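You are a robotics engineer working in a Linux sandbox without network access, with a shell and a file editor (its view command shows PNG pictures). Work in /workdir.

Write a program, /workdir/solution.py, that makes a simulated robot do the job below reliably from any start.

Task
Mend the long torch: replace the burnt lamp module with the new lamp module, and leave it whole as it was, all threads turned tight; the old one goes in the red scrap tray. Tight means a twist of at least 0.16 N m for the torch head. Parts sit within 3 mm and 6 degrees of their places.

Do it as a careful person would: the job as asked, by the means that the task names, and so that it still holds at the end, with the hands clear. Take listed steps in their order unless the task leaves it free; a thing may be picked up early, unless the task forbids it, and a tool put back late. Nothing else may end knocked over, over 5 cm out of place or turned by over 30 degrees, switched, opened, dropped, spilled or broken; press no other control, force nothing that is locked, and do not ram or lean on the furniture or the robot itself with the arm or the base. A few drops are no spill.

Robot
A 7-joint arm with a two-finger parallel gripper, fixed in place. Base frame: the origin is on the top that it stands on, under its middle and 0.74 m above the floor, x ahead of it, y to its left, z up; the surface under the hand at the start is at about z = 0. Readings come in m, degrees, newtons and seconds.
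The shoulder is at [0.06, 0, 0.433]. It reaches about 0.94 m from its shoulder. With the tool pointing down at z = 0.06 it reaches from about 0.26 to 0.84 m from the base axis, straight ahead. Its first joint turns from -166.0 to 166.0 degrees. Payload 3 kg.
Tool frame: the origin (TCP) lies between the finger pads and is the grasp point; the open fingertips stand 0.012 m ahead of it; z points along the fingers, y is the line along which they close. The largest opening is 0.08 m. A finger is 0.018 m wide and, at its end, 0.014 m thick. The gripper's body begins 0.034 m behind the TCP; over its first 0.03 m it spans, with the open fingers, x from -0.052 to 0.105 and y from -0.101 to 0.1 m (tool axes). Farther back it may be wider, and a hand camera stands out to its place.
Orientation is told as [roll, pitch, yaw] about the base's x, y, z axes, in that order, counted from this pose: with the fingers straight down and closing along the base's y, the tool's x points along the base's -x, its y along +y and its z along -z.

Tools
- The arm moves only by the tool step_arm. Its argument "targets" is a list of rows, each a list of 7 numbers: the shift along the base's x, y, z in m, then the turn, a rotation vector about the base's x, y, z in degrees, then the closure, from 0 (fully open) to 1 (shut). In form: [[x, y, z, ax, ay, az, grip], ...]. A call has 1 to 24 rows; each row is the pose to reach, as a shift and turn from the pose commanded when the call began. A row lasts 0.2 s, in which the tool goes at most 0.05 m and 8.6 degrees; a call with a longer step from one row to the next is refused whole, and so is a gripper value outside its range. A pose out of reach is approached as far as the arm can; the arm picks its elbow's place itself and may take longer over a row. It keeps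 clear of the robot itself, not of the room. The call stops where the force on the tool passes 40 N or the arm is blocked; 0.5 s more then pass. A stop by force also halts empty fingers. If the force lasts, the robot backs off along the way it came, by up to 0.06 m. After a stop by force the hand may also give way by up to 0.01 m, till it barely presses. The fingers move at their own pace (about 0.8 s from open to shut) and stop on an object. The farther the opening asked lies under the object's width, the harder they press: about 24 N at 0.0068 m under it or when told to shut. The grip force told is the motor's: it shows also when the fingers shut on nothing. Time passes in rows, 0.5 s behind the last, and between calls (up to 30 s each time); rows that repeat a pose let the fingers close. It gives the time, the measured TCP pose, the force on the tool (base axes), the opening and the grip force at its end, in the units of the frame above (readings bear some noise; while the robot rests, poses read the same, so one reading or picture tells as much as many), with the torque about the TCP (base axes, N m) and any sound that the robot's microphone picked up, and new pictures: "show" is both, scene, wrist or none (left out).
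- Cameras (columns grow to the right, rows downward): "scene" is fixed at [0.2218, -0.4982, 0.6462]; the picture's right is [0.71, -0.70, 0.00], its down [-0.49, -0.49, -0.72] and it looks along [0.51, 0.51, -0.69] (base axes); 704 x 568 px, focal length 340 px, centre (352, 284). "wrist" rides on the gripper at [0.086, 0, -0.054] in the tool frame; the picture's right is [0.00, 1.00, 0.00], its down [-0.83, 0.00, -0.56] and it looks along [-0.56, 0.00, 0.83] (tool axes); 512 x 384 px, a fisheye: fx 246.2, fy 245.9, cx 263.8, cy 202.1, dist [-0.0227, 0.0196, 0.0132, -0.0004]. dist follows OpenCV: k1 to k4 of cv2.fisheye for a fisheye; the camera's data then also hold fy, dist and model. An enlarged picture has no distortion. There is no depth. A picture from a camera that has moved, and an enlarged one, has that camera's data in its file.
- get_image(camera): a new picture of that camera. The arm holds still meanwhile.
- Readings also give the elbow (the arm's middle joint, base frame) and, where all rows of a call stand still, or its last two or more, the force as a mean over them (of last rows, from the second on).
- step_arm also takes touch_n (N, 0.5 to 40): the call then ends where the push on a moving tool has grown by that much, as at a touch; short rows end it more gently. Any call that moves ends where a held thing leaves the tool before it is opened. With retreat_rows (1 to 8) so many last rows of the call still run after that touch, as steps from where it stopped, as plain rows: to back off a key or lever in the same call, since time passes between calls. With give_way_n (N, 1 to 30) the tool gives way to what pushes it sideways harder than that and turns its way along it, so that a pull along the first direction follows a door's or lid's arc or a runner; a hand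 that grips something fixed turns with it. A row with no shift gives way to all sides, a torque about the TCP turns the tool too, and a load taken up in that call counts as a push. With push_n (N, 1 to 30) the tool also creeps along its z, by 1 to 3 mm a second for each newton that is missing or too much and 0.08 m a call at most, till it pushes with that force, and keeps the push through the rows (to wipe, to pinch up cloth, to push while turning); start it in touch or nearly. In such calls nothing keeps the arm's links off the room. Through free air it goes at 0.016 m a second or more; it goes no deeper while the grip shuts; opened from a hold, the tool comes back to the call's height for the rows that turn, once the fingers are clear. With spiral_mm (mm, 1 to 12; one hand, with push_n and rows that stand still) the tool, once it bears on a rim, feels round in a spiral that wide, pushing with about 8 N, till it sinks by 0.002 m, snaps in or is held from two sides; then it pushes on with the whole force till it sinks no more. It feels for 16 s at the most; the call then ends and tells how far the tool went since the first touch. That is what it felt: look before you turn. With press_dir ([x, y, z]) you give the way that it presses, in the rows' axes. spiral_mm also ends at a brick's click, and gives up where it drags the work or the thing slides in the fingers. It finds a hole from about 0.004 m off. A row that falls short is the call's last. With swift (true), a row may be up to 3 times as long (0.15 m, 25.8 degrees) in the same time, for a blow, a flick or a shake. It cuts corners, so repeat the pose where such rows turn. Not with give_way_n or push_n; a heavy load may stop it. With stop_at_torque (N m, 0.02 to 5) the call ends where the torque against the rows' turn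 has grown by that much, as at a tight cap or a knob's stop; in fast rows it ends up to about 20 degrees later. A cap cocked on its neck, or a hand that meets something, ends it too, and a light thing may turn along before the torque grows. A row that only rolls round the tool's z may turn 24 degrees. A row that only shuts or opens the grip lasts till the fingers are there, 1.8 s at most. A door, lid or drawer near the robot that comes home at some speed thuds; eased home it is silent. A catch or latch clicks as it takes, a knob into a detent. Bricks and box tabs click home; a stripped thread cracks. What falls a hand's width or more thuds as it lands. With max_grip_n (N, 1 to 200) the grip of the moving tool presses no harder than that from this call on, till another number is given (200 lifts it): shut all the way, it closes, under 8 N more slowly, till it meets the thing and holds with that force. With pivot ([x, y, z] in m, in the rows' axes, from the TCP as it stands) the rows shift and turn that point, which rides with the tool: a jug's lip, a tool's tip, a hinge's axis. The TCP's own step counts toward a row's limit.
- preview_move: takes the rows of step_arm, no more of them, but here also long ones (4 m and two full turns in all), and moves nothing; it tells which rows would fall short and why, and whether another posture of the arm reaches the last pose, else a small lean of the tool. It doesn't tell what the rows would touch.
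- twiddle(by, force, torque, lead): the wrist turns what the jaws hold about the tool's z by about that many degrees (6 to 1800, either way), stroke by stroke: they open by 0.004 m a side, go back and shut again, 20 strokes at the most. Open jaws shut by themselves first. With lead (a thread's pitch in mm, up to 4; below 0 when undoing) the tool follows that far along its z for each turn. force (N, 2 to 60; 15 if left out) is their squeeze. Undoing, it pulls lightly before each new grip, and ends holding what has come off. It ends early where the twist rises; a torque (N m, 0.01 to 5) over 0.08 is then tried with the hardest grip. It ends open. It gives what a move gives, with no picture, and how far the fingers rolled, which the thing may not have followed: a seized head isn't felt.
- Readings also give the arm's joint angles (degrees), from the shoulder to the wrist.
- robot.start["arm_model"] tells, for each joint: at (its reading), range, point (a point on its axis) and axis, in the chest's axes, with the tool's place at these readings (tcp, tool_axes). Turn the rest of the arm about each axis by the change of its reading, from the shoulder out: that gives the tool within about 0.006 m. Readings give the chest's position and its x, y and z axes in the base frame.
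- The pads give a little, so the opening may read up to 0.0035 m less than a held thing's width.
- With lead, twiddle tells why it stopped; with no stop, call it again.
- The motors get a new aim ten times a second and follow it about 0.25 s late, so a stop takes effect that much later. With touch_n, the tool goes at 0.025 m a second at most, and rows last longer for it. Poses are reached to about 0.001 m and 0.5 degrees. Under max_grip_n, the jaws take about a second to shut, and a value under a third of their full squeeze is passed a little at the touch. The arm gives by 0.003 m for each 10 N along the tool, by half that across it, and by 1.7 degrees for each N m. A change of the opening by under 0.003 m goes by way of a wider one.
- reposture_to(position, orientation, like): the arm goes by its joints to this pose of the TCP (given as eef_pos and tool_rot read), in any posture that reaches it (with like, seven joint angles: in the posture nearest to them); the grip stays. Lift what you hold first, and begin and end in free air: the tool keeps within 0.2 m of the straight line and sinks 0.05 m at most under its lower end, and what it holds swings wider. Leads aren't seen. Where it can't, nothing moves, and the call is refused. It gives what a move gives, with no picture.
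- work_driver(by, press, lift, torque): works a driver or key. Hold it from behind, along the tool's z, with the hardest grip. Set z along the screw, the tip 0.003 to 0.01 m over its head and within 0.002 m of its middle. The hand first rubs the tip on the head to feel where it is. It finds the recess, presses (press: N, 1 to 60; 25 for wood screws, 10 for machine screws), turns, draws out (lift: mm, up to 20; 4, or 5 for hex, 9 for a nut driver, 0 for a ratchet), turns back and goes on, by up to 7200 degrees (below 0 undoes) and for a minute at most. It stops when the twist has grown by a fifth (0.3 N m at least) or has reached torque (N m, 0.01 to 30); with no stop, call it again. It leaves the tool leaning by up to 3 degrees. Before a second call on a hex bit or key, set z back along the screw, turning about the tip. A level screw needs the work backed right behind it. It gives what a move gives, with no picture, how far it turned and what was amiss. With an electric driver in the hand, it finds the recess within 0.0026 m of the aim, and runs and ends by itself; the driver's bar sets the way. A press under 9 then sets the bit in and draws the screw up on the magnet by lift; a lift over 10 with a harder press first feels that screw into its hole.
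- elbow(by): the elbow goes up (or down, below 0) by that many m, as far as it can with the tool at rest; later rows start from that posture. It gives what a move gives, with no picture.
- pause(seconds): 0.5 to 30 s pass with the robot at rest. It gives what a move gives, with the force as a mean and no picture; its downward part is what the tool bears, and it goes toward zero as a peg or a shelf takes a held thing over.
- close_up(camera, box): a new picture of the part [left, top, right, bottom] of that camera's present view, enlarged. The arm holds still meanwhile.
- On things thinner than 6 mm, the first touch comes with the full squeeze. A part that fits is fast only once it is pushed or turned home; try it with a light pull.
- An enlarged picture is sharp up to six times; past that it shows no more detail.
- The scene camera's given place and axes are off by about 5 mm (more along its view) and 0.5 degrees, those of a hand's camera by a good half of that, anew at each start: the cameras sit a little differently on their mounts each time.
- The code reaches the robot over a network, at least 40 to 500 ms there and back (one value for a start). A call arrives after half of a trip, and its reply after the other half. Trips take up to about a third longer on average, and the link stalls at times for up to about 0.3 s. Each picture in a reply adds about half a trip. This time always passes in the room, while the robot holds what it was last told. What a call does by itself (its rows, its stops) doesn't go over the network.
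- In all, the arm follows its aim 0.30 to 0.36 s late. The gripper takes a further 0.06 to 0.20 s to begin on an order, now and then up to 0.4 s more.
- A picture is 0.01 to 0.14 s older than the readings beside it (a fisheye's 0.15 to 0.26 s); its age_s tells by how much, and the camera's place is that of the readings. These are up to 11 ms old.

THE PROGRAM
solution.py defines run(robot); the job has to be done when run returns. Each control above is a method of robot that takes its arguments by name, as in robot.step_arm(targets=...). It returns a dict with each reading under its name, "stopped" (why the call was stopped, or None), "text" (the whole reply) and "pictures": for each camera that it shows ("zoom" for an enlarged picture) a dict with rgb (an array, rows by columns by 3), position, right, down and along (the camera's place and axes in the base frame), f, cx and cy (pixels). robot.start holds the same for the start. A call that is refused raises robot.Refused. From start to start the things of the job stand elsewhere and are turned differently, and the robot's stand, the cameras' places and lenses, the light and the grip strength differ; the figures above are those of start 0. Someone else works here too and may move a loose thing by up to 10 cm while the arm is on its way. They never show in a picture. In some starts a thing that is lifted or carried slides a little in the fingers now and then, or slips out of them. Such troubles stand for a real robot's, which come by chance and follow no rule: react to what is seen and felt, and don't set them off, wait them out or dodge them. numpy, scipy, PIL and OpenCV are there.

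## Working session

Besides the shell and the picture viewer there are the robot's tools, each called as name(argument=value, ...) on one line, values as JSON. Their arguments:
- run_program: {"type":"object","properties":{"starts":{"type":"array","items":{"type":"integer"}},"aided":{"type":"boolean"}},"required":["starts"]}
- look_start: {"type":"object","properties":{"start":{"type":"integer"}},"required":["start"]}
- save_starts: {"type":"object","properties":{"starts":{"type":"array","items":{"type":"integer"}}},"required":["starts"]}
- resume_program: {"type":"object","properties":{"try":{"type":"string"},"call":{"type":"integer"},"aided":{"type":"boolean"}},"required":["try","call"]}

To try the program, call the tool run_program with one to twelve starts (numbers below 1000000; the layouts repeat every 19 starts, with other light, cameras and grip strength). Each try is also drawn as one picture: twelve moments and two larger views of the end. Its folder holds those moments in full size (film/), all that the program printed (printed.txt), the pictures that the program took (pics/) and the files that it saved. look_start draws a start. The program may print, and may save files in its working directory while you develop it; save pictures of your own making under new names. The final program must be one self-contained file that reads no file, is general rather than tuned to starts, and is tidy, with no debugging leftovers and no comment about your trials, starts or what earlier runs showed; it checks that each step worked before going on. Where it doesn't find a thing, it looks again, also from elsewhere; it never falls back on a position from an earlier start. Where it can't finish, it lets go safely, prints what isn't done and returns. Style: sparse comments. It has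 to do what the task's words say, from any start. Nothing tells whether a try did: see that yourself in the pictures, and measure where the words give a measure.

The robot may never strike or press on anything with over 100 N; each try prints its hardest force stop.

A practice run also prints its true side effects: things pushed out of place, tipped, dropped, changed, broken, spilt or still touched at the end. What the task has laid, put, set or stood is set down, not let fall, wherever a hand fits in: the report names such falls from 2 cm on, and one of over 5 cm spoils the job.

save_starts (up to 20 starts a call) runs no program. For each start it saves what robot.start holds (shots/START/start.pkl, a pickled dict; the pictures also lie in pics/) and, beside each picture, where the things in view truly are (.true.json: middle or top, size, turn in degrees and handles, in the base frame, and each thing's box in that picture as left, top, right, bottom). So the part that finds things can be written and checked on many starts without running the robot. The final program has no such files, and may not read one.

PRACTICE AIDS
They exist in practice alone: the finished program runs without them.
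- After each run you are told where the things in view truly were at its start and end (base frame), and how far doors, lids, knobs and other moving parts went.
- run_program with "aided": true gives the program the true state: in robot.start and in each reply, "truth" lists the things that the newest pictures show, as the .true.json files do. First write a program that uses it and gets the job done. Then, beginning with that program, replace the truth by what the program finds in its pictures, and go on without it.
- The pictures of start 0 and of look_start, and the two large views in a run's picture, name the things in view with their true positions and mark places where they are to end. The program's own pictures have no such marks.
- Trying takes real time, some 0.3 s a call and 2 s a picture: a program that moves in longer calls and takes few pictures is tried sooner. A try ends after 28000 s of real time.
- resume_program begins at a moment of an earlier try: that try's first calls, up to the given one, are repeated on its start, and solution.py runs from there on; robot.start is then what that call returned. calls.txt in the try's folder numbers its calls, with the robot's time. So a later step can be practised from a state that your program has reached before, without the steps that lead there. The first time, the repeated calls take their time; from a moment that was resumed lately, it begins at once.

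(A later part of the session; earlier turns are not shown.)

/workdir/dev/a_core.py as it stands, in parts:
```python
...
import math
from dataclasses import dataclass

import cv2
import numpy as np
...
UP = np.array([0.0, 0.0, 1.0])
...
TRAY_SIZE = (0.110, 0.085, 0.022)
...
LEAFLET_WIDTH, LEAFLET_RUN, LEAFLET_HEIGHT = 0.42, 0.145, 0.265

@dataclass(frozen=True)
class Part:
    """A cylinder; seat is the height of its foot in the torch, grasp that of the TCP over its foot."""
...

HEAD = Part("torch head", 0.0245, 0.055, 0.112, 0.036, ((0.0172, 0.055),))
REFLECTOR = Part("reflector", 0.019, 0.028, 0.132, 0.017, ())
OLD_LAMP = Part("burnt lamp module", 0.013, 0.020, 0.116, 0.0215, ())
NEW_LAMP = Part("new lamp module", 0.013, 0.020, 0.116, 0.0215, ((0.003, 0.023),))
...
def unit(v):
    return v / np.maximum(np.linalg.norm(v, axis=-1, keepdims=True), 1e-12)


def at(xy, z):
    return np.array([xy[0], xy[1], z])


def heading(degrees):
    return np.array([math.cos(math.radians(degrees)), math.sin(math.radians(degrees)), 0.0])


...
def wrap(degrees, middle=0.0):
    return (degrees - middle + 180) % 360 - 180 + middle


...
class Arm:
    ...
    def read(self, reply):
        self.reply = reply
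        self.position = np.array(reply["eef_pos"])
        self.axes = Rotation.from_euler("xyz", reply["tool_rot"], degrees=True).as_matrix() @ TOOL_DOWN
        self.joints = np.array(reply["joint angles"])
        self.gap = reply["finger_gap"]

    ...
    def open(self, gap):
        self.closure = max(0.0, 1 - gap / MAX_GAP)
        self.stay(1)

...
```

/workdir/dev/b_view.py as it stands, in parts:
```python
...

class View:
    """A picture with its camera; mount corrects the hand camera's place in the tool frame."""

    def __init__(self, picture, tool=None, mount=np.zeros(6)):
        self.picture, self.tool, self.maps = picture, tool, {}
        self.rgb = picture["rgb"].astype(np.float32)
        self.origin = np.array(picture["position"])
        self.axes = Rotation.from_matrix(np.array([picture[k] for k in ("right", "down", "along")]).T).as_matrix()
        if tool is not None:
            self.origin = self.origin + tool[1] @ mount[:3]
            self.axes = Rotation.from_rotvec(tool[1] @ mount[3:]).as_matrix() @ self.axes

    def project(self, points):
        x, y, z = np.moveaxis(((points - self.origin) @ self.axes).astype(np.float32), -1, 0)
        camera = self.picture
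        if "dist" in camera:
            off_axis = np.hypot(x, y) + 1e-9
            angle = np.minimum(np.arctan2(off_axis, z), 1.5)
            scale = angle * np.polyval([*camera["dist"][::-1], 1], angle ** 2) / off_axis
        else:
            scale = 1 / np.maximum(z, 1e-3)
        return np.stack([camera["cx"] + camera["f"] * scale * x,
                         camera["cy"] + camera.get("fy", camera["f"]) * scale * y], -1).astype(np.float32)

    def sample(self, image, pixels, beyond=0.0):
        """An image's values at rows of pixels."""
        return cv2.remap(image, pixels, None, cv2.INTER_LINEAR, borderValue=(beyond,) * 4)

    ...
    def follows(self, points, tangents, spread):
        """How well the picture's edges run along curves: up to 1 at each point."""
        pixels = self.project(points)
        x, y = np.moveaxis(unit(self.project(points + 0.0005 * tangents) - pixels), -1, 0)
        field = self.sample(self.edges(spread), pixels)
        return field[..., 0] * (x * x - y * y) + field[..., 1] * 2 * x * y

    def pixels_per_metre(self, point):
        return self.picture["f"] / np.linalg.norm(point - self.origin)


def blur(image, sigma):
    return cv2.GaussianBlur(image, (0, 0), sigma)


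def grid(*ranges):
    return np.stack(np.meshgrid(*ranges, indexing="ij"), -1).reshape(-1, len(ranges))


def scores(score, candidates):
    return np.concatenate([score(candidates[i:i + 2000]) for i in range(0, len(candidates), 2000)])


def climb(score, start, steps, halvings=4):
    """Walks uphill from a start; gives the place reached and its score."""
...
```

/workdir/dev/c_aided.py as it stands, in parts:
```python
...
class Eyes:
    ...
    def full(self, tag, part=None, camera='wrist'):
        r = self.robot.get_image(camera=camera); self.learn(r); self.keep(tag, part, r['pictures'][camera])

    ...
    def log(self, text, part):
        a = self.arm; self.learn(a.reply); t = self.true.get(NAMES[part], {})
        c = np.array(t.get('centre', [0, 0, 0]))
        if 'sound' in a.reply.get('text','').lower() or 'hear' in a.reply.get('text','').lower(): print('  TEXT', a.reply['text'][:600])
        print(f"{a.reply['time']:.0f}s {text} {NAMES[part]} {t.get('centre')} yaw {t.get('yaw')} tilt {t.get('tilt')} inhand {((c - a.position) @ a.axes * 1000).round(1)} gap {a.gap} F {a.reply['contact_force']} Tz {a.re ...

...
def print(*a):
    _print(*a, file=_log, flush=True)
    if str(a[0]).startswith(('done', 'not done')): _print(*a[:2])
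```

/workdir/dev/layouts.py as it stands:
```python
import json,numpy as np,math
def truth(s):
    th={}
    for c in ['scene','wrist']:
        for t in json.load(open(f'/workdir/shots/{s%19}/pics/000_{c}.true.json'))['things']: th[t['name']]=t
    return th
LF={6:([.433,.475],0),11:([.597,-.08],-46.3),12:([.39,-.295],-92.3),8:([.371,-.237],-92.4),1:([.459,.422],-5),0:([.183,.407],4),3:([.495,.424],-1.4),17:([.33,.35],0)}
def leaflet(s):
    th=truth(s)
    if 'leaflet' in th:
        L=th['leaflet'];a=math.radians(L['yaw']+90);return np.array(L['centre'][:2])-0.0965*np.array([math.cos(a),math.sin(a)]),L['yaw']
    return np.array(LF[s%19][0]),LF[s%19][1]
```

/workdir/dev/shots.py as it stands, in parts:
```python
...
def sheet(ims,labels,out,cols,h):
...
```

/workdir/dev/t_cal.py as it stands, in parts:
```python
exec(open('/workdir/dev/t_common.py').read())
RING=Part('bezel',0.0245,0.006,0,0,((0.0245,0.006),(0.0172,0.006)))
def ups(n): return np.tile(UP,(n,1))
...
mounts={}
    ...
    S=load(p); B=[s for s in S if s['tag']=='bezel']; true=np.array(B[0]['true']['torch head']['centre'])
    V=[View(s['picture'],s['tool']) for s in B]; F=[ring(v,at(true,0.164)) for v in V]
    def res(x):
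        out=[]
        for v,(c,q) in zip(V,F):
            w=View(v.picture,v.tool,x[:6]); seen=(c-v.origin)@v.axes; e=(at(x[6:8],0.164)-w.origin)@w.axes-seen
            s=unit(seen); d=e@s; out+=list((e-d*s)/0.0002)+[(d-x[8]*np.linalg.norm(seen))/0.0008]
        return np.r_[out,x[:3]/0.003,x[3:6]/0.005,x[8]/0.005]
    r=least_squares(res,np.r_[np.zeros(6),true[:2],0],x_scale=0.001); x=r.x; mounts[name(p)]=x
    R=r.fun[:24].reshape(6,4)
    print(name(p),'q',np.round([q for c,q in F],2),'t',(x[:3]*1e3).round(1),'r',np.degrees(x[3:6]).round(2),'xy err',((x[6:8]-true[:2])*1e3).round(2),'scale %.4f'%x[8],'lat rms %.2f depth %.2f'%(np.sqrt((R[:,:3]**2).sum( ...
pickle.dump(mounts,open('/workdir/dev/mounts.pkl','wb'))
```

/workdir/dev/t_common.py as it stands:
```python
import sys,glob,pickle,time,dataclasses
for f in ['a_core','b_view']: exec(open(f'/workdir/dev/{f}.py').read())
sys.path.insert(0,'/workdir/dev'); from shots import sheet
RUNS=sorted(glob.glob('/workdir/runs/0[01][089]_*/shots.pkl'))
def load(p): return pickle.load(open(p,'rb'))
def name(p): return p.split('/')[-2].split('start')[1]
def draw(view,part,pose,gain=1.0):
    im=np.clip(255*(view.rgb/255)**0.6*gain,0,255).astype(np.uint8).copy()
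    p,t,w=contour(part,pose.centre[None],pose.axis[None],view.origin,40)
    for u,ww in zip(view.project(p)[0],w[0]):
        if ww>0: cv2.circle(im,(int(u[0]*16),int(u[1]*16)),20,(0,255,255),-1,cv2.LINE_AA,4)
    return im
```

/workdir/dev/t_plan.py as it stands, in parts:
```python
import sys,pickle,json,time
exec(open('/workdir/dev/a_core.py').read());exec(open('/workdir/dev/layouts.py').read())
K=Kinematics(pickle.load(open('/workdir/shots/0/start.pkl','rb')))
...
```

```bash
cd /workdir; cat > dev/t_rel.py <<'EOF'
exec(open('/workdir/dev/t_common.py').read())
for p in RUNS[3:5]+RUNS[12:13]:
    S=load(p); print(name(p))
    for s in S[1:16]:
        v=View(s['picture']); P,R=s['tool']
        print('  ',s['tag'],((v.origin-P)@R*1e3).round(2),Rotation.from_matrix(R.T@v.axes).as_euler('xyz',degrees=True).round(2),s['picture'].get('age_s'),round(s['picture']['f'],1),P.round(4))
print([ (k,v) for k,v in S[3]['picture'].items() if k!='rgb'])
EOF
python3 dev/t_rel.py
```

```text
23
   start [ 85.6  -0.6 -54.2] [-3.422e+01  4.000e-02  8.999e+01] 0.185 246.2 [0.4325 0.2197 0.4093]
   survey [ 85.37   0.67 -54.6 ] [-3.422e+01 -3.000e-02  8.994e+01] 0.192 246.2 [ 0.3559 -0.0455  0.3295]
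   bezel [ 85.47   0.7  -54.6 ] [-3.424e+01 -6.000e-02  8.990e+01] 0.203 1289.2 [ 0.3559 -0.0455  0.3295]
   survey [ 86.05  -0.89 -54.45] [-3.421e+01  2.000e-02  9.000e+01] 0.197 246.2 [ 0.3556 -0.045   0.3294]
   bezel [ 86.05  -0.89 -54.45] [-3.421e+01  2.000e-02  9.002e+01] 0.198 1290.9 [ 0.3556 -0.045   0.3294]
   survey [ 8.710e+01  1.000e-02 -5.435e+01] [-34.19  -0.09  89.98] 0.192 246.2 [ 0.356  -0.0451  0.3296]
   bezel [ 87.08   0.15 -54.35] [-3.420e+01 -9.000e-02  9.001e+01] 0.18 1290.9 [ 0.356  -0.0451  0.3296]
   bezel [ 87.12   0.95 -54.25] [-3.424e+01 -7.000e-02  9.004e+01] 0.204 789.4 [ 0.3565 -0.0452  0.2166]
   bezel [ 86.15  -0.64 -54.55] [-3.428e+01  4.000e-02  9.000e+01] 0.191 773.9 [ 0.3566 -0.0471  0.2141]
   bezel [ 85.33   0.74 -54.2 ] [-3.421e+01  5.000e-02  9.001e+01] 0.193 788.8 [ 0.3571 -0.044   0.2169]
   held [ 8.746e+01 -5.000e-02 -5.460e+01] [-3.425e+01 -4.000e-02  8.997e+01] 0.202 435.1 [ 0.3545 -0.0453  0.2119]
   spot [ 85.62  -0.6  -54.45] [-3.420e+01 -2.000e-02  8.998e+01] 0.193 246.2 [ 0.4935 -0.2413  0.1046]
   inhand [ 85.62  -0.7  -54.45] [-3.421e+01  8.000e-02  9.000e+01] 0.185 435.1 [ 0.4932 -0.2402  0.049 ]
   put [ 85.72  -0.8  -54.7 ] [-3.428e+01 -3.000e-02  9.000e+01] 0.195 759.0 [ 0.4937 -0.2412  0.095 ]
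   torch [ 85.92  -0.86 -54.45] [-3.426e+01 -1.000e-02  9.004e+01] 0.186 823.8 [ 0.3542 -0.0443  0.2049]
34
   start [ 85.4   0.8 -54.3] [-3.426e+01 -2.000e-02  9.009e+01] 0.224 246.2 [ 0.4793 -0.0755  0.3695]
   survey [ 85.7    0.89 -54.  ] [-34.38   0.11  90.02] 0.235 246.2 [0.6338 0.271  0.33  ]
   bezel [ 85.65   0.81 -54.  ] [-34.38   0.13  90.01] 0.22 1287.5 [0.6338 0.271  0.33  ]
   survey [ 85.01  -0.69 -54.5 ] [-3.423e+01 -4.000e-02  9.009e+01] 0.223 246.2 [0.6338 0.2698 0.3297]
   bezel [ 85.04  -0.59 -54.5 ] [-3.423e+01 -4.000e-02  9.010e+01] 0.211 1287.5 [0.6338 0.2698 0.3297]
   survey [ 87.32  -0.76 -54.8 ] [-3.414e+01  2.000e-02  9.012e+01] 0.241 246.2 [0.6337 0.2702 0.3299]
   bezel [ 87.32  -0.76 -54.8 ] [-3.414e+01  2.000e-02  9.014e+01] 0.243 1285.8 [0.6337 0.2702 0.3299]
   bezel [ 86.86  -0.51 -54.05] [-34.17   0.    90.13] 0.22 782.5 [0.6347 0.2698 0.2156]
   bezel [ 85.17  -0.7  -54.2 ] [-34.23   0.    90.01] 0.222 782.5 [0.6343 0.27   0.2153]
   bezel [ 86.02   1.15 -54.1 ] [-3.425e+01  4.000e-02  9.005e+01] 0.243 776.4 [0.6342 0.2701 0.2152]
   held [ 86.95  -1.06 -54.25] [-3.413e+01  3.000e-02  9.001e+01] 0.24 432.6 [0.6337 0.2701 0.2121]
   spot [ 84.58  -0.28 -54.61] [-34.27  -0.    90.03] 0.223 246.2 [0.6146 0.1623 0.1059]
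   inhand [ 85.07  -0.2  -54.4 ] [-3.427e+01 -2.000e-02  9.001e+01] 0.236 432.6 [0.6152 0.1619 0.0479]
   put [ 85.05  -0.26 -54.25] [-3.420e+01 -1.000e-02  9.002e+01] 0.234 763.7 [0.6143 0.162  0.0957]
   torch [ 85.21  -0.17 -54.4 ] [-3.43e+01 -7.00e-02  9.01e+01] 0.231 818.3 [0.6339 0.2699 0.2039]
46
   start [ 84.9  -0.3 -54.6] [-3.435e+01 -3.000e-02  8.997e+01] 0.174 246.2 [-0.0406 -0.4769  0.3957]
   survey [ 86.52   0.68 -54.2 ] [-34.17   0.19  89.95] 0.177 246.2 [ 0.2203 -0.2846  0.3303]
   bezel [ 86.52   0.68 -54.2 ] [-34.15   0.19  89.94] 0.183 1284.2 [ 0.2203 -0.2846  0.3303]
   survey [ 85.27   0.27 -54.15] [-3.440e+01 -1.000e-02  9.008e+01] 0.169 246.2 [ 0.2201 -0.2839  0.33  ]
   bezel [ 85.3    0.37 -54.15] [-3.441e+01 -1.000e-02  9.010e+01] 0.175 1285.8 [ 0.2201 -0.2839  0.33  ]
   survey [ 86.19  -0.7  -54.45] [-34.17  -0.15  90.08] 0.157 246.2 [ 0.2205 -0.2838  0.3298]
   bezel [ 86.29  -0.6  -54.45] [-34.17  -0.15  90.11] 0.187 1285.8 [ 0.2205 -0.2838  0.3298]
   bezel [ 86.66  -0.86 -54.4 ] [-34.16  -0.12  90.03] 0.173 778.2 [ 0.2198 -0.2834  0.2149]
   bezel [ 85.29  -0.32 -54.3 ] [-3.439e+01  5.000e-02  9.002e+01] 0.171 778.2 [ 0.22   -0.2837  0.2148]
   bezel [ 87.04   0.68 -54.35] [-34.15   0.18  89.99] 0.169 778.2 [ 0.2199 -0.2843  0.2147]
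   held [ 85.94  -1.1  -54.4 ] [-34.19  -0.13  90.02] 0.186 432.8 [ 0.2201 -0.2836  0.2124]
   spot [ 85.08   0.34 -54.25] [-3.439e+01  1.000e-02  9.000e+01] 0.177 246.2 [ 0.3155 -0.2286  0.1059]
   inhand [ 8.543e+01  6.000e-02 -5.425e+01] [-3.442e+01  3.000e-02  9.001e+01] 0.166 432.8 [ 0.3151 -0.2285  0.0477]
   put [ 85.29   0.39 -54.25] [-3.441e+01  1.000e-02  8.999e+01] 0.162 765.5 [ 0.3147 -0.2288  0.0957]
   torch [ 8.533e+01  1.000e-02 -5.410e+01] [-3.433e+01  4.000e-02  9.002e+01] 0.174 820.4 [ 0.2199 -0.2838  0.2045]
[('position', array([ 0.2648, -0.2104,  0.3845])), ('right', array([ 0.8622, -0.5066,  0.0034])), ('down', array([-0.4209, -0.7125,  0.5614])), ('along', array([-0.282 , -0.4854, -0.8275])), ('f', 1284.2), ('cx', 260.5), ('cy', 575.3), ('age_s', 0.183)]
```

```bash
cd /workdir; python3 - <<'EOF'
s=open('dev/b_view.py').read()
a=s.index('class View:'); b=s.index('    def project')
s=s[:a]+'''class View:
    """A picture with its camera; the hand camera is placed by the tool's pose and its mount."""

    def __init__(self, picture, tool=None, mount=None):
        self.picture, self.tool, self.maps = picture, tool, {}
        self.rgb = picture["rgb"].astype(np.float32)
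        if tool is None:
            self.origin = np.array(picture["position"])
            self.axes = np.array([picture[key] for key in ("right", "down", "along")]).T
        else:
            self.place(mount)

    def place(self, mount):
        position, axes = self.tool
        self.origin = position + axes @ mount[:3]
        self.axes = axes @ Rotation.from_rotvec(mount[3:]).as_matrix()

'''+s[b:]
open('dev/b_view.py','w').write(s)
s=open('dev/t_common.py').read()
s+='''
def nominal(S):
    s=[s for s in S[:2] if 'dist' in s['picture']][0]; v=View(s['picture']); P,R=s['tool']
    return np.r_[(v.origin-P)@R,Rotation.from_matrix(R.T@v.axes).as_rotvec()]
'''
open('dev/t_common.py','w').write(s)
s=open('dev/t_cal.py').read()
s=s.replace("V=[View(s['picture'],s['tool']) for s in B]","m0=nominal(S); V=[View(s['picture'],s['tool'],m0) for s in B]").replace("w=View(v.picture,v.tool,x[:6])","w=View(v.picture,v.tool,m0+x[:6])").replace("mounts[name(p)]=x","mounts[name(p)]=np.r_[m0+x[:6],x[6:]]")
s=s.replace("R[:,3].std()*.8))","R[:,3].std()*.8),(R[:,3]*.8).round(1))")
open('dev/t_cal.py','w').write(s)
EOF
time python3 dev/t_cal.py | cut -d']' -f2-
```

```text
 t [ 2.8  0.3 -2. ] r [ 0.34  0.02 -0.06] xy err [ 0.01 -0.06] scale -0.0067 lat rms 0.20 depth 1.81 [-1.5  2.7 -2.5  1.1  1.2 -1.1]
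 t [-0.2  0.8 -0.7] r [0.08 0.65 0.18] xy err [ 0.15 -0.31] scale -0.0065 lat rms 0.28 depth 1.02 [ 0.5 -1.6 -1.   0.4  0.9  1.2]
 t [ 1.  -0.5 -1.5] r [-0.02  0.14  0.05] xy err [ 0.03 -0.06] scale -0.0121 lat rms 0.31 depth 1.03 [ 0.5 -1.9 -1.   0.7  0.7  0.6]
 t [-3.5 -0.2  1.7] r [ 0.3   0.13 -0.01] xy err [ 0.33 -0.32] scale -0.0120 lat rms 0.20 depth 1.35 [-2.4 -0.9  0.1  1.2  0.9  1.4]
 t [-1.1 -2.4  0.8] r [0.47 0.27 0.03] xy err [ 0.05 -0.16] scale -0.0158 lat rms 0.21 depth 1.47 [-1.5 -0.5 -2.1  1.7  1.4  1.2]
 t [ 1.  -0.4 -4.1] r [0.43 0.27 0.01] xy err [ 0.18 -0.1 ] scale -0.0067 lat rms 0.17 depth 0.71 [-0.1 -1.1 -0.7  0.7  0.7  0.6]
 t [-3.8 -4.1  4.1] r [-0.13 -0.22  0.  ] xy err [ 0.06 -0.19] scale -0.0131 lat rms 0.27 depth 1.29 [ 1.  -1.3 -2.4  0.7  0.9  0.7]
 t [ 1.6  1.8 -2.9] r [ 0.26  0.07 -0.05] xy err [ 0.14 -0.11] scale -0.0095 lat rms 0.25 depth 0.92 [ 0.6 -1.8 -0.8  0.3  0.6  0.8]
 t [-3.  -0.8  4.3] r [-0.05  0.23  0.09] xy err [ 0.27 -0.38] scale -0.0075 lat rms 0.22 depth 0.96 [ 0.5 -1.6 -1.   0.8  0.7  0.8]
 t [-0.6  0.5  1.7] r [ 0.41  0.03 -0.07] xy err [0.09 0.21] scale -0.0091 lat rms 0.36 depth 0.92 [-0.  -1.4 -1.   1.3  0.5  0.5]
 t [-0.2  0.3  0.8] r [0.1  0.14 0.02] xy err [-0.08 -0.09] scale -0.0143 lat rms 0.19 depth 1.14 [-1.9 -1.1 -0.2  1.2  0.8  0.9]
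 t [-0.6  1.1  5.6] r [ 0.45  0.   -0.1 ] xy err [-0.15 -0.2 ] scale -0.0059 lat rms 0.19 depth 0.79 [-0.  -1.3 -0.6  0.6  0.9  0.7]
 t [ 4.5  0.  -5.3] r [0.25 0.24 0.03] xy err [0.13 0.22] scale -0.0153 lat rms 0.10 depth 1.43 [ 1.1 -1.5 -2.6  0.6  1.   0.8]
 t [-1.7  3.   0.2] r [-0.13  0.2   0.05] xy err [ 0.04 -0.19] scale -0.0107 lat rms 0.24 depth 1.04 [ 0.7 -1.5 -1.5  0.8  0.7  0.7]
 t [ 0.9  0.8 -3.2] r [ 0.75  0.09 -0.11] xy err [0.17 0.22] scale -0.0074 lat rms 0.22 depth 0.85 [-0.  -1.4 -0.7  0.9  0.8  0.6]
 t [-1.1 -1.6  4.5] r [0.17 0.32 0.09] xy err [ 0.24 -0.04] scale -0.0075 lat rms 0.23 depth 0.95 [ 0.1 -1.  -1.4  1.1  0.8  0.8]
 t [ 3.5  2.3 -4.6] r [0.46 0.66 0.08] xy err [-0.02 -0.05] scale -0.0122 lat rms 0.14 depth 1.38 [-2.7 -0.6  0.   1.3  1.1  1. ]
real	0m27.995s
user	0m27.648s
sys	0m0.521s
```

```bash
cd /workdir; cat > dev/t_look.py <<'EOF'
exec(open('/workdir/dev/t_common.py').read())
M=pickle.load(open('/workdir/dev/mounts.pkl','rb'))
ims=[];lab=[]
for run,sel in (('38',[('bezel','torch head',3),('bezel','torch head',1),('locate','lamp module',0),('locate','reflector',0)]),('44',[('locate','torch head',0),('held','lamp module',0),('held','reflector',0),('torch','burnt lamp module',0)])):
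    S=load(f'/workdir/runs/010_start{run}/shots.pkl')
    for tag,part,i in sel:
        s=[s for s in S if s['tag']==tag and s['part']==part][i]
        im=np.clip(255*(s['picture']['rgb']/255)**0.55,0,255).astype(np.uint8)[60:452,60:452]; ims.append(im); lab.append(f'{run} {tag} {part}')
sheet(ims,lab,'/workdir/v/m.png',4,480)
EOF
python3 dev/t_look.py
```

```text
(no output)
```

View /workdir/v/m.png

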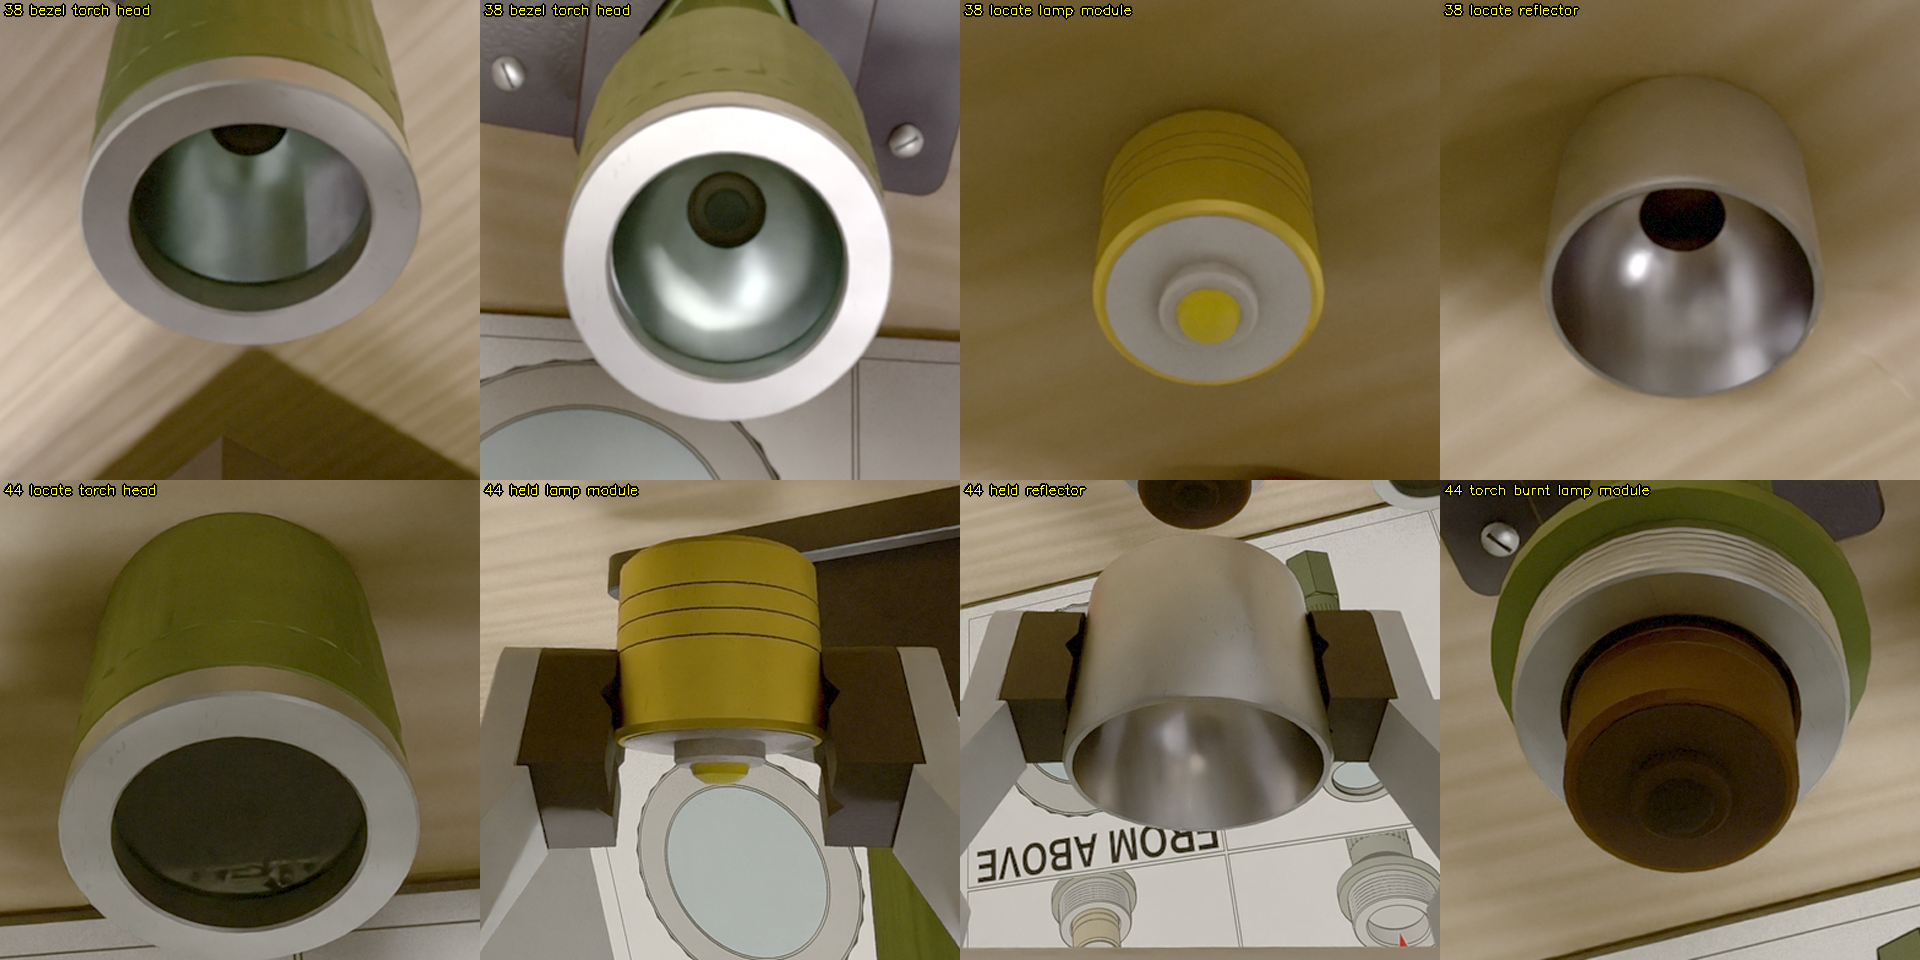

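```bash
cd /workdir; cat > dev/t_prof.py <<'EOF'
exec(open('/workdir/dev/t_common.py').read())
M=pickle.load(open('/workdir/dev/mounts.pkl','rb'))
from scipy.ndimage import maximum_filter
P={'torch head':HEAD,'reflector':REFLECTOR,'lamp module':NEW_LAMP,'burnt lamp module':OLD_LAMP}
acc={}
for p in RUNS:
    S=load(p); m=M[name(p)]
    for s in S:
        if s['tag'] in ('bezel','torch') : part=P[s['part']]; foot=at(m[6:8],part.seat)
        elif s['tag'] in ('locate','around') : part=P[s['part']]; foot=at(s['true'][s['part']]['centre'],0)
        else: continue
        v=View(s['picture'],s['tool'],m[:6])
        rs=np.arange(.002,part.radius+.002,.0001); hs=np.arange(-.002,part.height+.006,.0002)
        tw=unit((v.origin-foot)*[1,1,0]); sd=np.cross(UP,tw); G=grid(rs,hs)
        for key,ang in (('full',np.linspace(0,2*np.pi,36,endpoint=False)),('near',np.linspace(-1.1,1.1,16))):
            rad=np.cos(ang)[:,None]*tw+np.sin(ang)[:,None]*sd; tan=np.cross(UP,rad)
            sc=scores(lambda g:v.follows(foot+g[:,0,None,None]*rad+g[:,1,None,None]*UP,tan,0.7).mean(1),G).reshape(len(rs),len(hs))
            acc.setdefault((s['part'],key),[rs,hs,[]])[2].append(sc)
for (n,key),(rs,hs,L) in acc.items():
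    A=np.mean(L,0)
    if key=='full':
        pk=np.argwhere((A==maximum_filter(A,9))&(A>0.2)); pk=sorted(pk,key=lambda i:-A[tuple(i)])[:7]
        print(n,len(L),[(round(rs[i]*1e3,1),round(hs[j]*1e3,1),round(float(A[i,j]),2)) for i,j in pk])
    else:
        i=np.argmin(abs(rs-P[n].radius)); a=A[i]; print('   side',[(round(hs[j]*1e3,1),round(float(a[j]),2)) for j in np.where((a==maximum_filter(a,7))&(a>0.12))[0]])
EOF
time python3 dev/t_prof.py | sed 's/np.float64//g'
```

```text
torch head 126 [((17.4), (55.0), 0.68), ((24.1), (55.0), 0.63), ((6.5), (28.6), 0.45), ((25.2), (51.6), 0.37), ((16.7), (50.4), 0.37), ((24.4), (49.0), 0.36), ((15.5), (51.8), 0.3)]
   side [((-1.4), 0.42), ((37.8), 0.21), ((49.6), 0.65), ((55.8), 0.52), ((57.0), 0.53)]
reflector 42 [((17.4), (28.4), 0.53), ((6.3), (9.4), 0.36)]
   side [((1.2), 0.48), ((29.2), 0.36), ((30.8), 0.34)]
burnt lamp module 15 [((12.9), (21.2), 0.49), ((11.9), (22.4), 0.47), ((14.1), (8.4), 0.43), ((13.8), (11.2), 0.3), ((5.3), (23.8), 0.29), ((3.6), (24.4), 0.28), ((13.5), (13.0), 0.27)]
   side [((-1.0), 0.19), ((1.2), 0.21), ((6.2), 0.58), ((9.2), 0.51), ((12.0), 0.35), ((21.4), 0.28), ((24.8), 0.38)]
lamp module 26 [((11.6), (22.6), 0.55), ((3.5), (24.8), 0.51), ((12.7), (21.6), 0.45), ((5.0), (24.0), 0.34), ((5.7), (22.8), 0.33), ((12.8), (1.6), 0.27), ((13.0), (12.8), 0.26)]
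   side [((1.8), 0.55), ((6.8), 0.42), ((9.8), 0.42), ((12.8), 0.45), ((21.8), 0.41), ((23.8), 0.38), ((25.0), 0.34)]
real	2m23.055s
user	2m20.395s
sys	0m1.381s
```

```bash
cd /workdir; python3 - <<'EOF'
s=open('dev/a_core.py').read()
a=s.index('HEAD = Part('); b=s.index('@dataclass\nclass Pose')
s=s[:a]+'''BEZEL_CIRCLES = ((0.0174, 0.055), (0.0241, 0.055), (0.0245, 0.0495))
LAMP_CIRCLES = ((0.0116, 0.0225), (0.0128, 0.0214), (0.0035, 0.0246), (0.0129, 0.0015))
HEAD = Part("torch head", 0.0245, 0.055, 0.112, 0.036, BEZEL_CIRCLES + ((0.025, 0.0),))
REFLECTOR = Part("reflector", 0.0187, 0.028, 0.132, 0.017, ((0.0174, 0.0282), (0.0186, 0.028), (0.0185, 0.0005)))
OLD_LAMP = Part("burnt lamp module", 0.013, 0.022, 0.116, 0.0215, LAMP_CIRCLES)
NEW_LAMP = Part("new lamp module", 0.013, 0.022, 0.116, 0.0215, LAMP_CIRCLES)


'''+s[b:]
open('dev/a_core.py','w').write(s)
s=open('dev/t_cal.py').read()
s=s.replace("RING=Part('bezel',0.0245,0.006,0,0,((0.0245,0.006),(0.0172,0.006)))","RING=Part('bezel',0.0245,0.006,0,0,((0.0241,0.006),(0.0174,0.006),(0.0245,0.0005)))")
s=s.replace("x[8]/0.005","x[8]/0.002")
open('dev/t_cal.py','w').write(s)
EOF
python3 dev/t_cal.py | cut -d']' -f2- | cut -c1-150 &
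cat > dev/t_col.py <<'EOF'
exec(open('/workdir/dev/t_common.py').read())
M=pickle.load(open('/workdir/dev/mounts.pkl','rb'))
def col(V,pts):
    c=[]
    for v in V:
        u=v.project(np.array(pts))[None]; x=v.sample(v.rgb,u,np.nan)[0]; c+=list(x[(u[0,:,1]<255)&np.isfinite(x[:,0])])
    if not c: return '-'
    c=np.log(np.array(c)+6); d=np.c_[c[:,0]-c[:,1],c[:,1]-c[:,2],np.exp(c[:,1])]; m=np.median(d,0); return '%5.2f %5.2f %3.0f |'%tuple(m)
print('wood | leaflet | green | holder | tray | lamp top | (rg, gb, G)')
for p in RUNS:
    S=load(p); m=M[name(p)]; V=[View(s['picture'],s['tool'],m[:6]) for s in S if s['tag']=='survey']; T=[s for s in S if s['tag']=='bezel'][-1]['true']
    t=at(m[6:8],0); ang=T['long torch body']['yaw']; L=T.get('leaflet'); 
    wood=col(V,[t+.13*heading(a) for a in range(0,360,10)])
    lf=col(V,[np.array(L['centre'])-0.06*heading(L['yaw']+90)-0.066*UP+k*heading(L['yaw']) for k in np.arange(-.18,.18,.01)]) if L else '-'
    gr=col(V[1:2],[t+0.024*unit((V[1].origin-t)*[1,1,0])+z*UP for z in np.arange(.12,.15,.005)])
    ho=col(V,[t+k*heading(ang)+0.008*UP for k in (-.045,.045)])
    tr=col(V,[at(T['scrap tray']['top'],.004)+.03*heading(a) for a in range(0,360,30)])
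    la=col(V,[at(T['lamp module']['centre'],.022)+.008*heading(a) for a in range(0,360,30)])
    print(name(p).rjust(2),wood,lf,gr,ho,tr,la)
EOF
python3 dev/t_col.py; wait
```

```text
wood | leaflet | green | holder | tray | lamp top | (rg, gb, G)
11  0.24  0.33 119 |  0.14  0.17 126 |  0.20  1.04  60 |  0.22  0.31  33 |  1.03  0.35  62 |  0.13  0.20 144 |
13  0.21  0.30  90 |  0.10  0.13 112 |  0.25  1.06  49 |  0.15  0.18  35 |  0.79  0.14  82 |  0.11  0.16 116 |
 2  0.21  0.28 111 |  0.10  0.11 137 |  0.19  0.99  57 |  0.14  0.15  37 |  1.18  0.29  49 |  0.12  0.15 146 |
23  0.14  0.22 111 |  0.06  0.11  91 |  0.15  0.82  58 |  0.13  0.17  24 |  0.96  0.18  64 |  0.07  0.10 182 |
34  0.18  0.26 122 |  0.08  0.12 112 |  0.14  0.94  60 |  0.10  0.13  34 |  1.13  0.27  51 |  0.08  0.14 144 |
38  0.16  0.21 100 |  0.06  0.07 103 |  0.13  0.88  64 |  0.12  0.05  36 |  1.19  0.26  51 |  0.05  0.07 224 |
39  0.17  0.23 106 |  0.06  0.08 124 |  0.15  0.77  60 |  0.11  0.10  36 |  1.10  0.20  52 |  0.08  0.12 177 |
41  0.17  0.25 114 |  0.07  0.13 123 |  0.35  0.98  59 |  0.11  0.22  41 |  0.65  0.10 113 |  0.08  0.13 206 |
42  0.14  0.22 115 |  0.06  0.14  90 |  0.13  0.90  53 |  0.08  0.13  25 |  0.96  0.18  67 |  0.06  0.11 181 |
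43  0.21  0.31  96 |  0.10  0.11 142 |  0.17  0.92  60 |  0.16  0.21  37 |  0.96  0.19  68 |  0.09  0.10 230 |
44  0.14  0.23 117 |  0.04  0.08 135 |  0.12  0.77  63 |  0.11  0.10  30 |  1.15  0.32  48 |  0.04  0.07 227 |
45  0.15  0.22 113 |  0.06  0.10 115 |  0.14  0.82  65 |  0.05  0.10  23 |  0.94  0.14  73 |  0.06  0.08 222 |
46  0.16  0.28 114 |  0.05  0.15 102 |  0.13  0.95  53 |  0.11  0.22  29 |  0.83  0.20  70 |  0.05  0.12 215 |
48  0.16  0.30  95 |  0.05  0.09 139 |  0.13  1.08  51 |  0.05  0.21  37 |  1.14  0.31  52 |  0.06  0.14 127 |
50  0.17  0.27 106 |  0.08  0.13 101 |  0.15  0.89  56 |  0.15  0.29  25 |  1.20  0.40  45 |  0.07  0.11 192 |
51  0.20  0.31  94 |  0.09  0.15 122 |  0.24  1.06  53 |  0.15  0.25  34 |  0.76  0.16  90 |  0.10  0.17 115 |
52  0.17  0.29  95 |  0.06  0.10 132 |  0.16  1.06  52 |  0.13  0.22  35 |  1.12  0.30  50 |  0.07  0.11 210 |
 t [ 2.4  0.4 -1.7] r [ 0.43 -0.   -0.08] xy err [0.09 0.06] scale -0.0003 lat rms 0.14 depth 0.54 [-0.9  0.6 -0.3  0.4  0.5 -0.3]
 t [ 0.2  0.8 -0.5] r [-0.    0.55  0.16] xy err [ 0.26 -0.25] scale 0.0003 lat rms 0.17 depth 0.45 [-0.4  0.3 -0.1 -0.4  0.8  0.3]
 t [ 1.8 -0.5 -1.5] r [-0.25  0.    0.05] xy err [ 0.03 -0.07] scale -0.0009 lat rms 0.25 depth 0.38 [ 0.3 -0.2 -0.7 -0.2  0.4 -0. ]
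 t [-3.1 -0.2  2. ] r [ 0.14  0.02 -0.01] xy err [ 0.32 -0.23] scale 0.0009 lat rms 0.22 depth 0.58 [-0.5 -0.2  1.3 -0.1 -0.1  0.1]
 t [ 0.  -2.4  0.7] r [0.23 0.06 0.01] xy err [ 0.06 -0.19] scale -0.0004 lat rms 0.26 depth 0.47 [-0.5  0.2 -0.6  0.7  0.5 -0.1]
 t [ 1.1 -0.6 -3.8] r [0.29 0.26 0.04] xy err [ 0.23 -0.15] scale 0.0002 lat rms 0.20 depth 0.44 [-0.6  0.7 -0.2 -0.1  0.1  0.4]
 t [-3.2 -4.2  4.1] r [-0.31 -0.32  0.01] xy err [ 0.04 -0.25] scale -0.0005 lat rms 0.26 depth 0.33 [ 0.3  0.  -0.6 -0.1  0.3 -0.2]
 t [ 2.   1.7 -2.6] r [ 0.08 -0.02 -0.04] xy err [ 0.14 -0.1 ] scale -0.0002 lat rms 0.18 depth 0.39 [ 0.6 -0.  -0.5 -0.6  0.2  0.2]
 t [-2.8 -0.8  4.5] r [-0.11  0.16  0.08] xy err [ 0.4  -0.38] scale -0.0003 lat rms 0.15 depth 0.49 [-0.6  0.5 -0.7  0.2  0.4  0.4]
 t [0.1 0.4 1.8] r [ 0.2  -0.08 -0.06] xy err [0.15 0.2 ] scale -0.0002 lat rms 0.30 depth 0.56 [-0.   0.6 -0.9  0.6  0.3 -0.4]
 t [0.6 0.1 0.7] r [-0.16  0.01  0.03] xy err [-0.1  -0.06] scale -0.0011 lat rms 0.11 depth 0.46 [-0.8  0.2 -0.5  0.4  0.4  0.1]
 t [-0.5  0.9  6.1] r [ 0.26  0.01 -0.06] xy err [-0.17 -0.2 ] scale 0.0006 lat rms 0.18 depth 0.34 [ 0.1  0.4 -0.4 -0.1  0.6 -0.2]
 t [ 5.7  0.1 -5.6] r [ 0.1   0.03 -0.01] xy err [0.11 0.12] scale -0.0016 lat rms 0.09 depth 0.49 [-0.8 -0.1 -0.7  0.5  0.5 -0.2]
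 t [-1.   3.1  0.2] r [-0.24  0.01  0.01] xy err [ 0.12 -0.09] scale -0.0006 lat rms 0.13 depth 0.39 [-0.1  0.3 -0.8 -0.2  0.1  0.4]
 t [ 1.3  0.5 -2.9] r [ 0.53  0.06 -0.07] xy err [0.13 0.25] scale 0.0003 lat rms 0.21 depth 0.50 [ 0.1  0.6 -0.6  0.3  0.6 -0.6]
 t [-0.7 -1.8  4.8] r [-0.02  0.26  0.11] xy err [ 0.24 -0.09] scale 0.0002 lat rms 0.25 depth 0.53 [-0.4  0.7 -0.6  0.   0.8 -0.1]
 t [ 4.6  2.2 -4.6] r [0.19 0.48 0.08] xy err [-0.01 -0.01] scale -0.0001 lat rms 0.25 depth 0.72 [-1.2  1.1 -0.1  0.3  0.5 -0.4]
```

```bash
cd /workdir; cat > dev/b2_find.py <<'EOF'


# ---------------------------------------------------------------- finding things

def ramp(values, low, high):
    return np.clip((values - low) / (high - low), 0, 1).astype(np.float32)


def circle(radius, z, count=12):
    return np.array([radius * heading(angle) + z * UP for angle in np.arange(count) * 360 / count])


def rectangle(length, width, z):
    shares = np.linspace(-0.5, 0.5, 7)
    sides = np.vstack([grid(shares, (-0.5, 0.5)), grid((-0.5, 0.5), shares[1:-1])])
    return np.c_[sides * [length, width], np.full(len(sides), z)]


def placed(points, places):
    """Points of a pattern at many places, each given as x, y and a turn."""
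    angle = np.radians(places[:, 2:])
    x, y, z = points.T
    return np.stack([places[:, :1] + x * np.cos(angle) - y * np.sin(angle),
                     places[:, 1:2] + x * np.sin(angle) + y * np.cos(angle), z + 0 * angle], -1)


def share(view, colour, points, places):
    """How much of a pattern has a colour, at many places; what is out of sight counts as unknown."""
    values = view.sample(view.colours[colour], view.project(placed(points, places)), np.nan)
    return (np.nansum(values, 1) + 0.1) / (np.isfinite(values).sum(1) + 1)


def peaks(candidates, values, apart, count):
    found, values = [], values.copy()
    while len(found) < count and values.max() > 0:
        found.append((candidates[values.argmax()], float(values.max())))
        values[np.linalg.norm(candidates[:, :2] - found[-1][0][:2], axis=1) < apart] = 0
    return found


def around(xy, reach, step, *more):
    offsets = np.arange(-(reach // step), reach // step + 1) * step
    return grid(xy[0] + offsets, xy[1] + offsets, *more)


def torch_candidates(views):
    """Places with an olive column over a dark foot, the likeliest first."""
    shaft = grid([0], [0], np.linspace(0.055, 0.15, 8))
    foot, ground = circle(0.026, 0.015, 8), circle(0.085, 0, 8)

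    def score(places):
        return sum(share(view, "olive", shaft, places) ** 0.5 * share(view, "dark", foot, places)
                   * (1 - share(view, "dark", ground, places)) for view in views)

    places = around((0, 0), 0.82, 0.007, [0])
    places = places[abs(np.linalg.norm(places[:, :2], axis=1) - 0.52) < 0.3]
    return [(place[:2], value) for place, value in peaks(places, scores(score, places), 0.05, 4)]


def find_holder(views, torch):
    """The direction of the holder's long side."""
    places = grid(torch[:1], torch[1:], np.arange(0, 180, 2))
    inside, beyond = rectangle(0.11, 0.06, 0.008), rectangle(0.13, 0.081, 0.008)
    values = sum(share(view, "dark", inside, places) - share(view, "dark", beyond, places) for view in views)
    return places[values.argmax(), 2]


def find_leaflet(views, torch):
    """The middle of the leaflet's lower edge and that edge's direction, with a score."""
    def face(across, rise):
        return grid(across, rise) @ [[1, 0, 0], [0, LEAFLET_RUN, LEAFLET_HEIGHT]]

    def contrast(places, margin):
        half, rises = LEAFLET_WIDTH / 2, np.linspace(0.05, 0.5, 6)
        across, lowest = np.linspace(margin - half, half - margin, 14), margin / LEAFLET_HEIGHT
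        borders = [(face(across, [lowest]), grid(across, [-margin], [0]), 2)]
        borders += [(face([side * (half - margin)], rises), face([side * (half + margin)], rises), 0.5)
                    for side in (-1, 1)]
        return sum(weight * (share(view, "pale", inside, places) - share(view, "pale", beyond, places))
                   for inside, beyond, weight in borders for view in views) / (3 * len(views))

    places = np.vstack([np.c_[placed(grid(np.arange(-0.24, 0.25, 0.03), np.arange(0.06, 0.3, 0.012), [0]),
                                     np.array([[*torch, turn]]))[0, :, :2], np.full(17 * 20, turn)]
                        for turn in range(0, 360, 5)])
    place = places[scores(lambda p: contrast(p, 0.018), places).argmax()]
    for margin in (0.012, 0.005):
        place, value = climb(lambda p: contrast(p, margin), place, [margin, margin, 200 * margin], 2)
    return (place[:2], place[2]), value


def find_tray(views, near, reach):
    """The tray's middle and direction, with a score."""
    length, width, height = TRAY_SIZE

    def contrast(places, margin):
        inside = rectangle(length - 2 * margin, width - 2 * margin, height)
        beyond = rectangle(length + 3 * margin, width + 3 * margin, height)
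        return np.max([share(view, "red", inside, places) - share(view, "red", beyond, places) for view in views], 0)

    places = around(near, reach, 0.012, [0])
    redness = np.max([scores(lambda p: share(view, "red", circle(0.032, height), p), places) for view in views], 0)
    best = (near, 0.0), 0.0
    for place, _ in peaks(places, redness, 0.08, 3):
        turned = around(place, 0.018, 0.006, np.arange(0, 180, 10))
        place = turned[contrast(turned, 0.008).argmax()]
        for margin in (0.006, 0.003):
            place, value = climb(lambda p: contrast(p, margin), place, [margin, margin, 800 * margin], 2)
        if value > best[1]:
            best = (place[:2], place[2]), value
    return best
EOF
python3 - <<'EOF'
s=open('/workdir/dev/b_view.py').read()
s=s.replace('''    def pixels_per_metre''','''    @cached_property
    def colours(self):
        """Maps from 0 to 1 of a few kinds of colour, judged against the table's wood."""
        red, green, blue = np.moveaxis(np.log(blur(self.rgb, 0.7) + 6), -1, 0)
        warmth = red - blue
        wooden = (red - green > 0.08) & (red - green < 0.4) & (warmth > 0.28) & (warmth < 0.9) & (green > 3.5)
        wood_warmth, wood_light = (np.median(warmth[wooden]), np.median(green[wooden])) if wooden.any() else (0.45, 4.6)
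        maps = {"olive": ramp(2 * green - red - blue, 0.22, 0.45),
                "dark": ramp(wood_light - green, 0.45, 0.8) * ramp(-warmth, -0.8, -0.6),
                "red": ramp(red - green - np.maximum(green - blue, 0.1), 0.15, 0.4),
                "pale": ramp(wood_warmth - warmth, 0.06, 0.18) * ramp(green - wood_light, -0.8, -0.5)}
        for image in maps.values():
            image[self.hidden()] = np.nan
        return maps

    def hidden(self):
        """The pixels that show the hand, or nothing."""
        camera, mask = self.picture, np.zeros(self.rgb.shape[:2], bool)
        if "dist" in camera:
            rows, columns = np.indices(mask.shape)
            mask |= np.hypot(columns - camera["cx"], rows - camera["cy"]) > 1.04 * camera["f"]
        if self.tool is not None:
            position, axes = self.tool
            mask[max(0, int(self.project(position + axes @ [0.009, 0, 0.014])[1])):] = True
        return mask

    def pixels_per_metre''')
open('/workdir/dev/b_view.py','w').write(s)
s=open('/workdir/dev/a_core.py').read()
s=s.replace("from dataclasses import dataclass\n","from dataclasses import dataclass\nfrom functools import cached_property\n")
open('/workdir/dev/a_core.py','w').write(s)
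s=open('/workdir/dev/t_common.py').read()
s=s.replace("['a_core','b_view']","['a_core','b_view','b2_find']")
open('/workdir/dev/t_common.py','w').write(s)
EOF
cat > dev/t_torch.py <<'EOF'
exec(open('/workdir/dev/t_common.py').read())
exec(open('/workdir/dev/layouts.py').read())
cases=[]
for n in range(19):
    st=pickle.load(open(f'/workdir/shots/{n}/start.pkl','rb')); cases.append((n,list(st['pictures'].values())))
for p in RUNS: cases.append((int(name(p)),[s['picture'] for s in load(p)[:2]]))
out=[]
for n,pics in cases:
    t=truth(n)['torch head']['centre'][:2]; t0=time.time()
    C=torch_candidates([View(p) for p in pics])
    out.append(f"{n}: "+' '.join(f"{np.linalg.norm(c-t)*1e3:.0f}/{v:.2f}" for c,v in C[:2]))
print(' | '.join(out),time.time()-t0)
EOF
cat > dev/t_surv.py <<'EOF'
exec(open('/workdir/dev/t_common.py').read())
M=pickle.load(open('/workdir/dev/mounts.pkl','rb'))
for p in RUNS:
    S=load(p); m=M[name(p)]; V=[View(s['picture'],s['tool'],m[:6]) for s in S if s['tag']=='survey']; T=[s for s in S if s['tag']=='bezel'][-1]['true']; t0=time.time()
    h=find_holder(V,m[6:8]); (xy,a),q=find_leaflet(V,m[6:8]); (txy,ta),tq=find_tray(V,m[6:8],0.45)
    L=T['leaflet']; e=xy-(np.array(L['centre'][:2])-0.0965*heading(L['yaw']+90)[:2])
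    print(name(p).rjust(2),'holder %.0f'%(wrap(2*(h-T['long torch body']['yaw']))/2),'leaf u %.0f v %.1f a %.1f q %.2f'%(e@heading(a)[:2]*1e3,e@heading(a+90)[:2]*1e3,wrap(a-L['yaw']),q),'tray',((txy-T['scrap tray']['top'][:2])*1e3).round(1),'a %.1f q %.2f'%(wrap(2*(ta-T['scrap tray']['yaw']))/2,tq),'%.1fs'%(time.time()-t0))
EOF
python3 dev/t_torch.py & python3 dev/t_surv.py > /tmp/o; wait; cat /tmp/o
```

```text
0: 18/0.94 52/0.56 | 1: 18/0.55 33/0.39 | 2: 5/0.80 71/0.41 | 3: 14/1.03 44/0.29 | 4: 3/0.64 340/0.39 | 5: 4/0.79 322/0.42 | 6: 22/0.79 48/0.34 | 7: 7/0.69 502/0.22 | 8: 24/1.16 27/0.41 | 9: 20/1.00 33/0.52 | 10: 32/0.65 52/0.30 | 11: 18/0.86 39/0.51 | 12: 12/0.77 58/0.36 | 13: 26/0.82 25/0.33 | 14: 145/0.58 33/0.39 | 15: 26/0.76 339/0.52 | 16: 294/0.35 24/0.34 | 17: 24/0.79 675/0.36 | 18: 25/0.86 28/0.52 | 11: 18/0.86 39/0.52 | 13: 26/0.83 25/0.33 | 2: 5/0.83 62/0.41 | 23: 4/0.74 497/0.33 | 34: 16/0.78 35/0.48 | 38: 24/0.90 107/0.53 | 39: 25/0.58 26/0.39 | 41: 15/0.81 38/0.27 | 42: 14/0.92 48/0.30 | 43: 18/0.59 39/0.28 | 44: 20/0.86 191/0.28 | 45: 4/0.91 346/0.42 | 46: 20/0.89 32/0.43 | 48: 16/0.56 535/0.25 | 50: 12/0.69 305/0.34 | 51: 7/0.79 50/0.24 | 52: 26/0.68 327/0.39 0.6717422008514404
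11 holder 3 leaf u 1 v 4.5 a -0.4 q 0.58 tray [-4.4  2.3] a -1.2 q 0.86 1.6s
13 holder 4 leaf u -1 v 2.7 a -0.6 q 0.76 tray [ 1.3 -2. ] a 0.0 q 0.94 1.7s
 2 holder 0 leaf u -1 v 2.8 a -0.7 q 0.74 tray [-1.7 -1.8] a 1.2 q 0.90 1.6s
23 holder 3 leaf u 1 v 3.4 a 0.2 q 0.65 tray [-2.7  2.8] a 0.6 q 0.92 1.4s
34 holder 2 leaf u -1 v 3.3 a -0.3 q 0.72 tray [ 1.3 -0.2] a -1.6 q 0.93 1.3s
38 holder 0 leaf u 2 v 2.0 a 1.1 q 0.57 tray [-2.5 -4.1] a 1.4 q 0.87 1.3s
39 holder -2 leaf u -1 v 1.5 a -1.1 q 0.77 tray [-6.2 -1. ] a -0.8 q 0.92 1.3s
41 holder -2 leaf u -2 v 2.6 a -1.1 q 0.75 tray [1.9 3.9] a 0.6 q 0.91 1.4s
42 holder 1 leaf u 1 v 2.8 a 0.3 q 0.65 tray [1.1 0.4] a 0.0 q 0.92 1.3s
43 holder 1 leaf u -1 v 1.7 a -0.5 q 0.83 tray [-4.1 -2.5] a 1.0 q 0.91 1.3s
44 holder 4 leaf u 2 v 1.9 a 0.6 q 0.76 tray [-3.6 -3.3] a 1.2 q 0.86 1.3s
45 holder 5 leaf u -4 v 2.7 a -1.6 q 0.71 tray [-2.2  0.6] a 0.0 q 0.95 1.3s
46 holder 2 leaf u 1 v 1.7 a -0.4 q 0.78 tray [0.9 0.4] a -0.6 q 0.91 1.6s
48 holder 2 leaf u -0 v 2.0 a 0.1 q 0.81 tray [-1.6  4.2] a 2.2 q 0.92 1.4s
50 holder 0 leaf u -1 v 2.3 a -1.1 q 0.71 tray [-2.1  4.5] a -0.6 q 0.87 1.4s
51 holder 4 leaf u 1 v 2.3 a -0.7 q 0.74 tray [-0.3 -2.6] a -2.0 q 0.94 1.3s
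52 holder 2 leaf u 1 v 2.5 a -0.3 q 0.80 tray [0.5 3.5] a -0.4 q 0.93 1.3s
```

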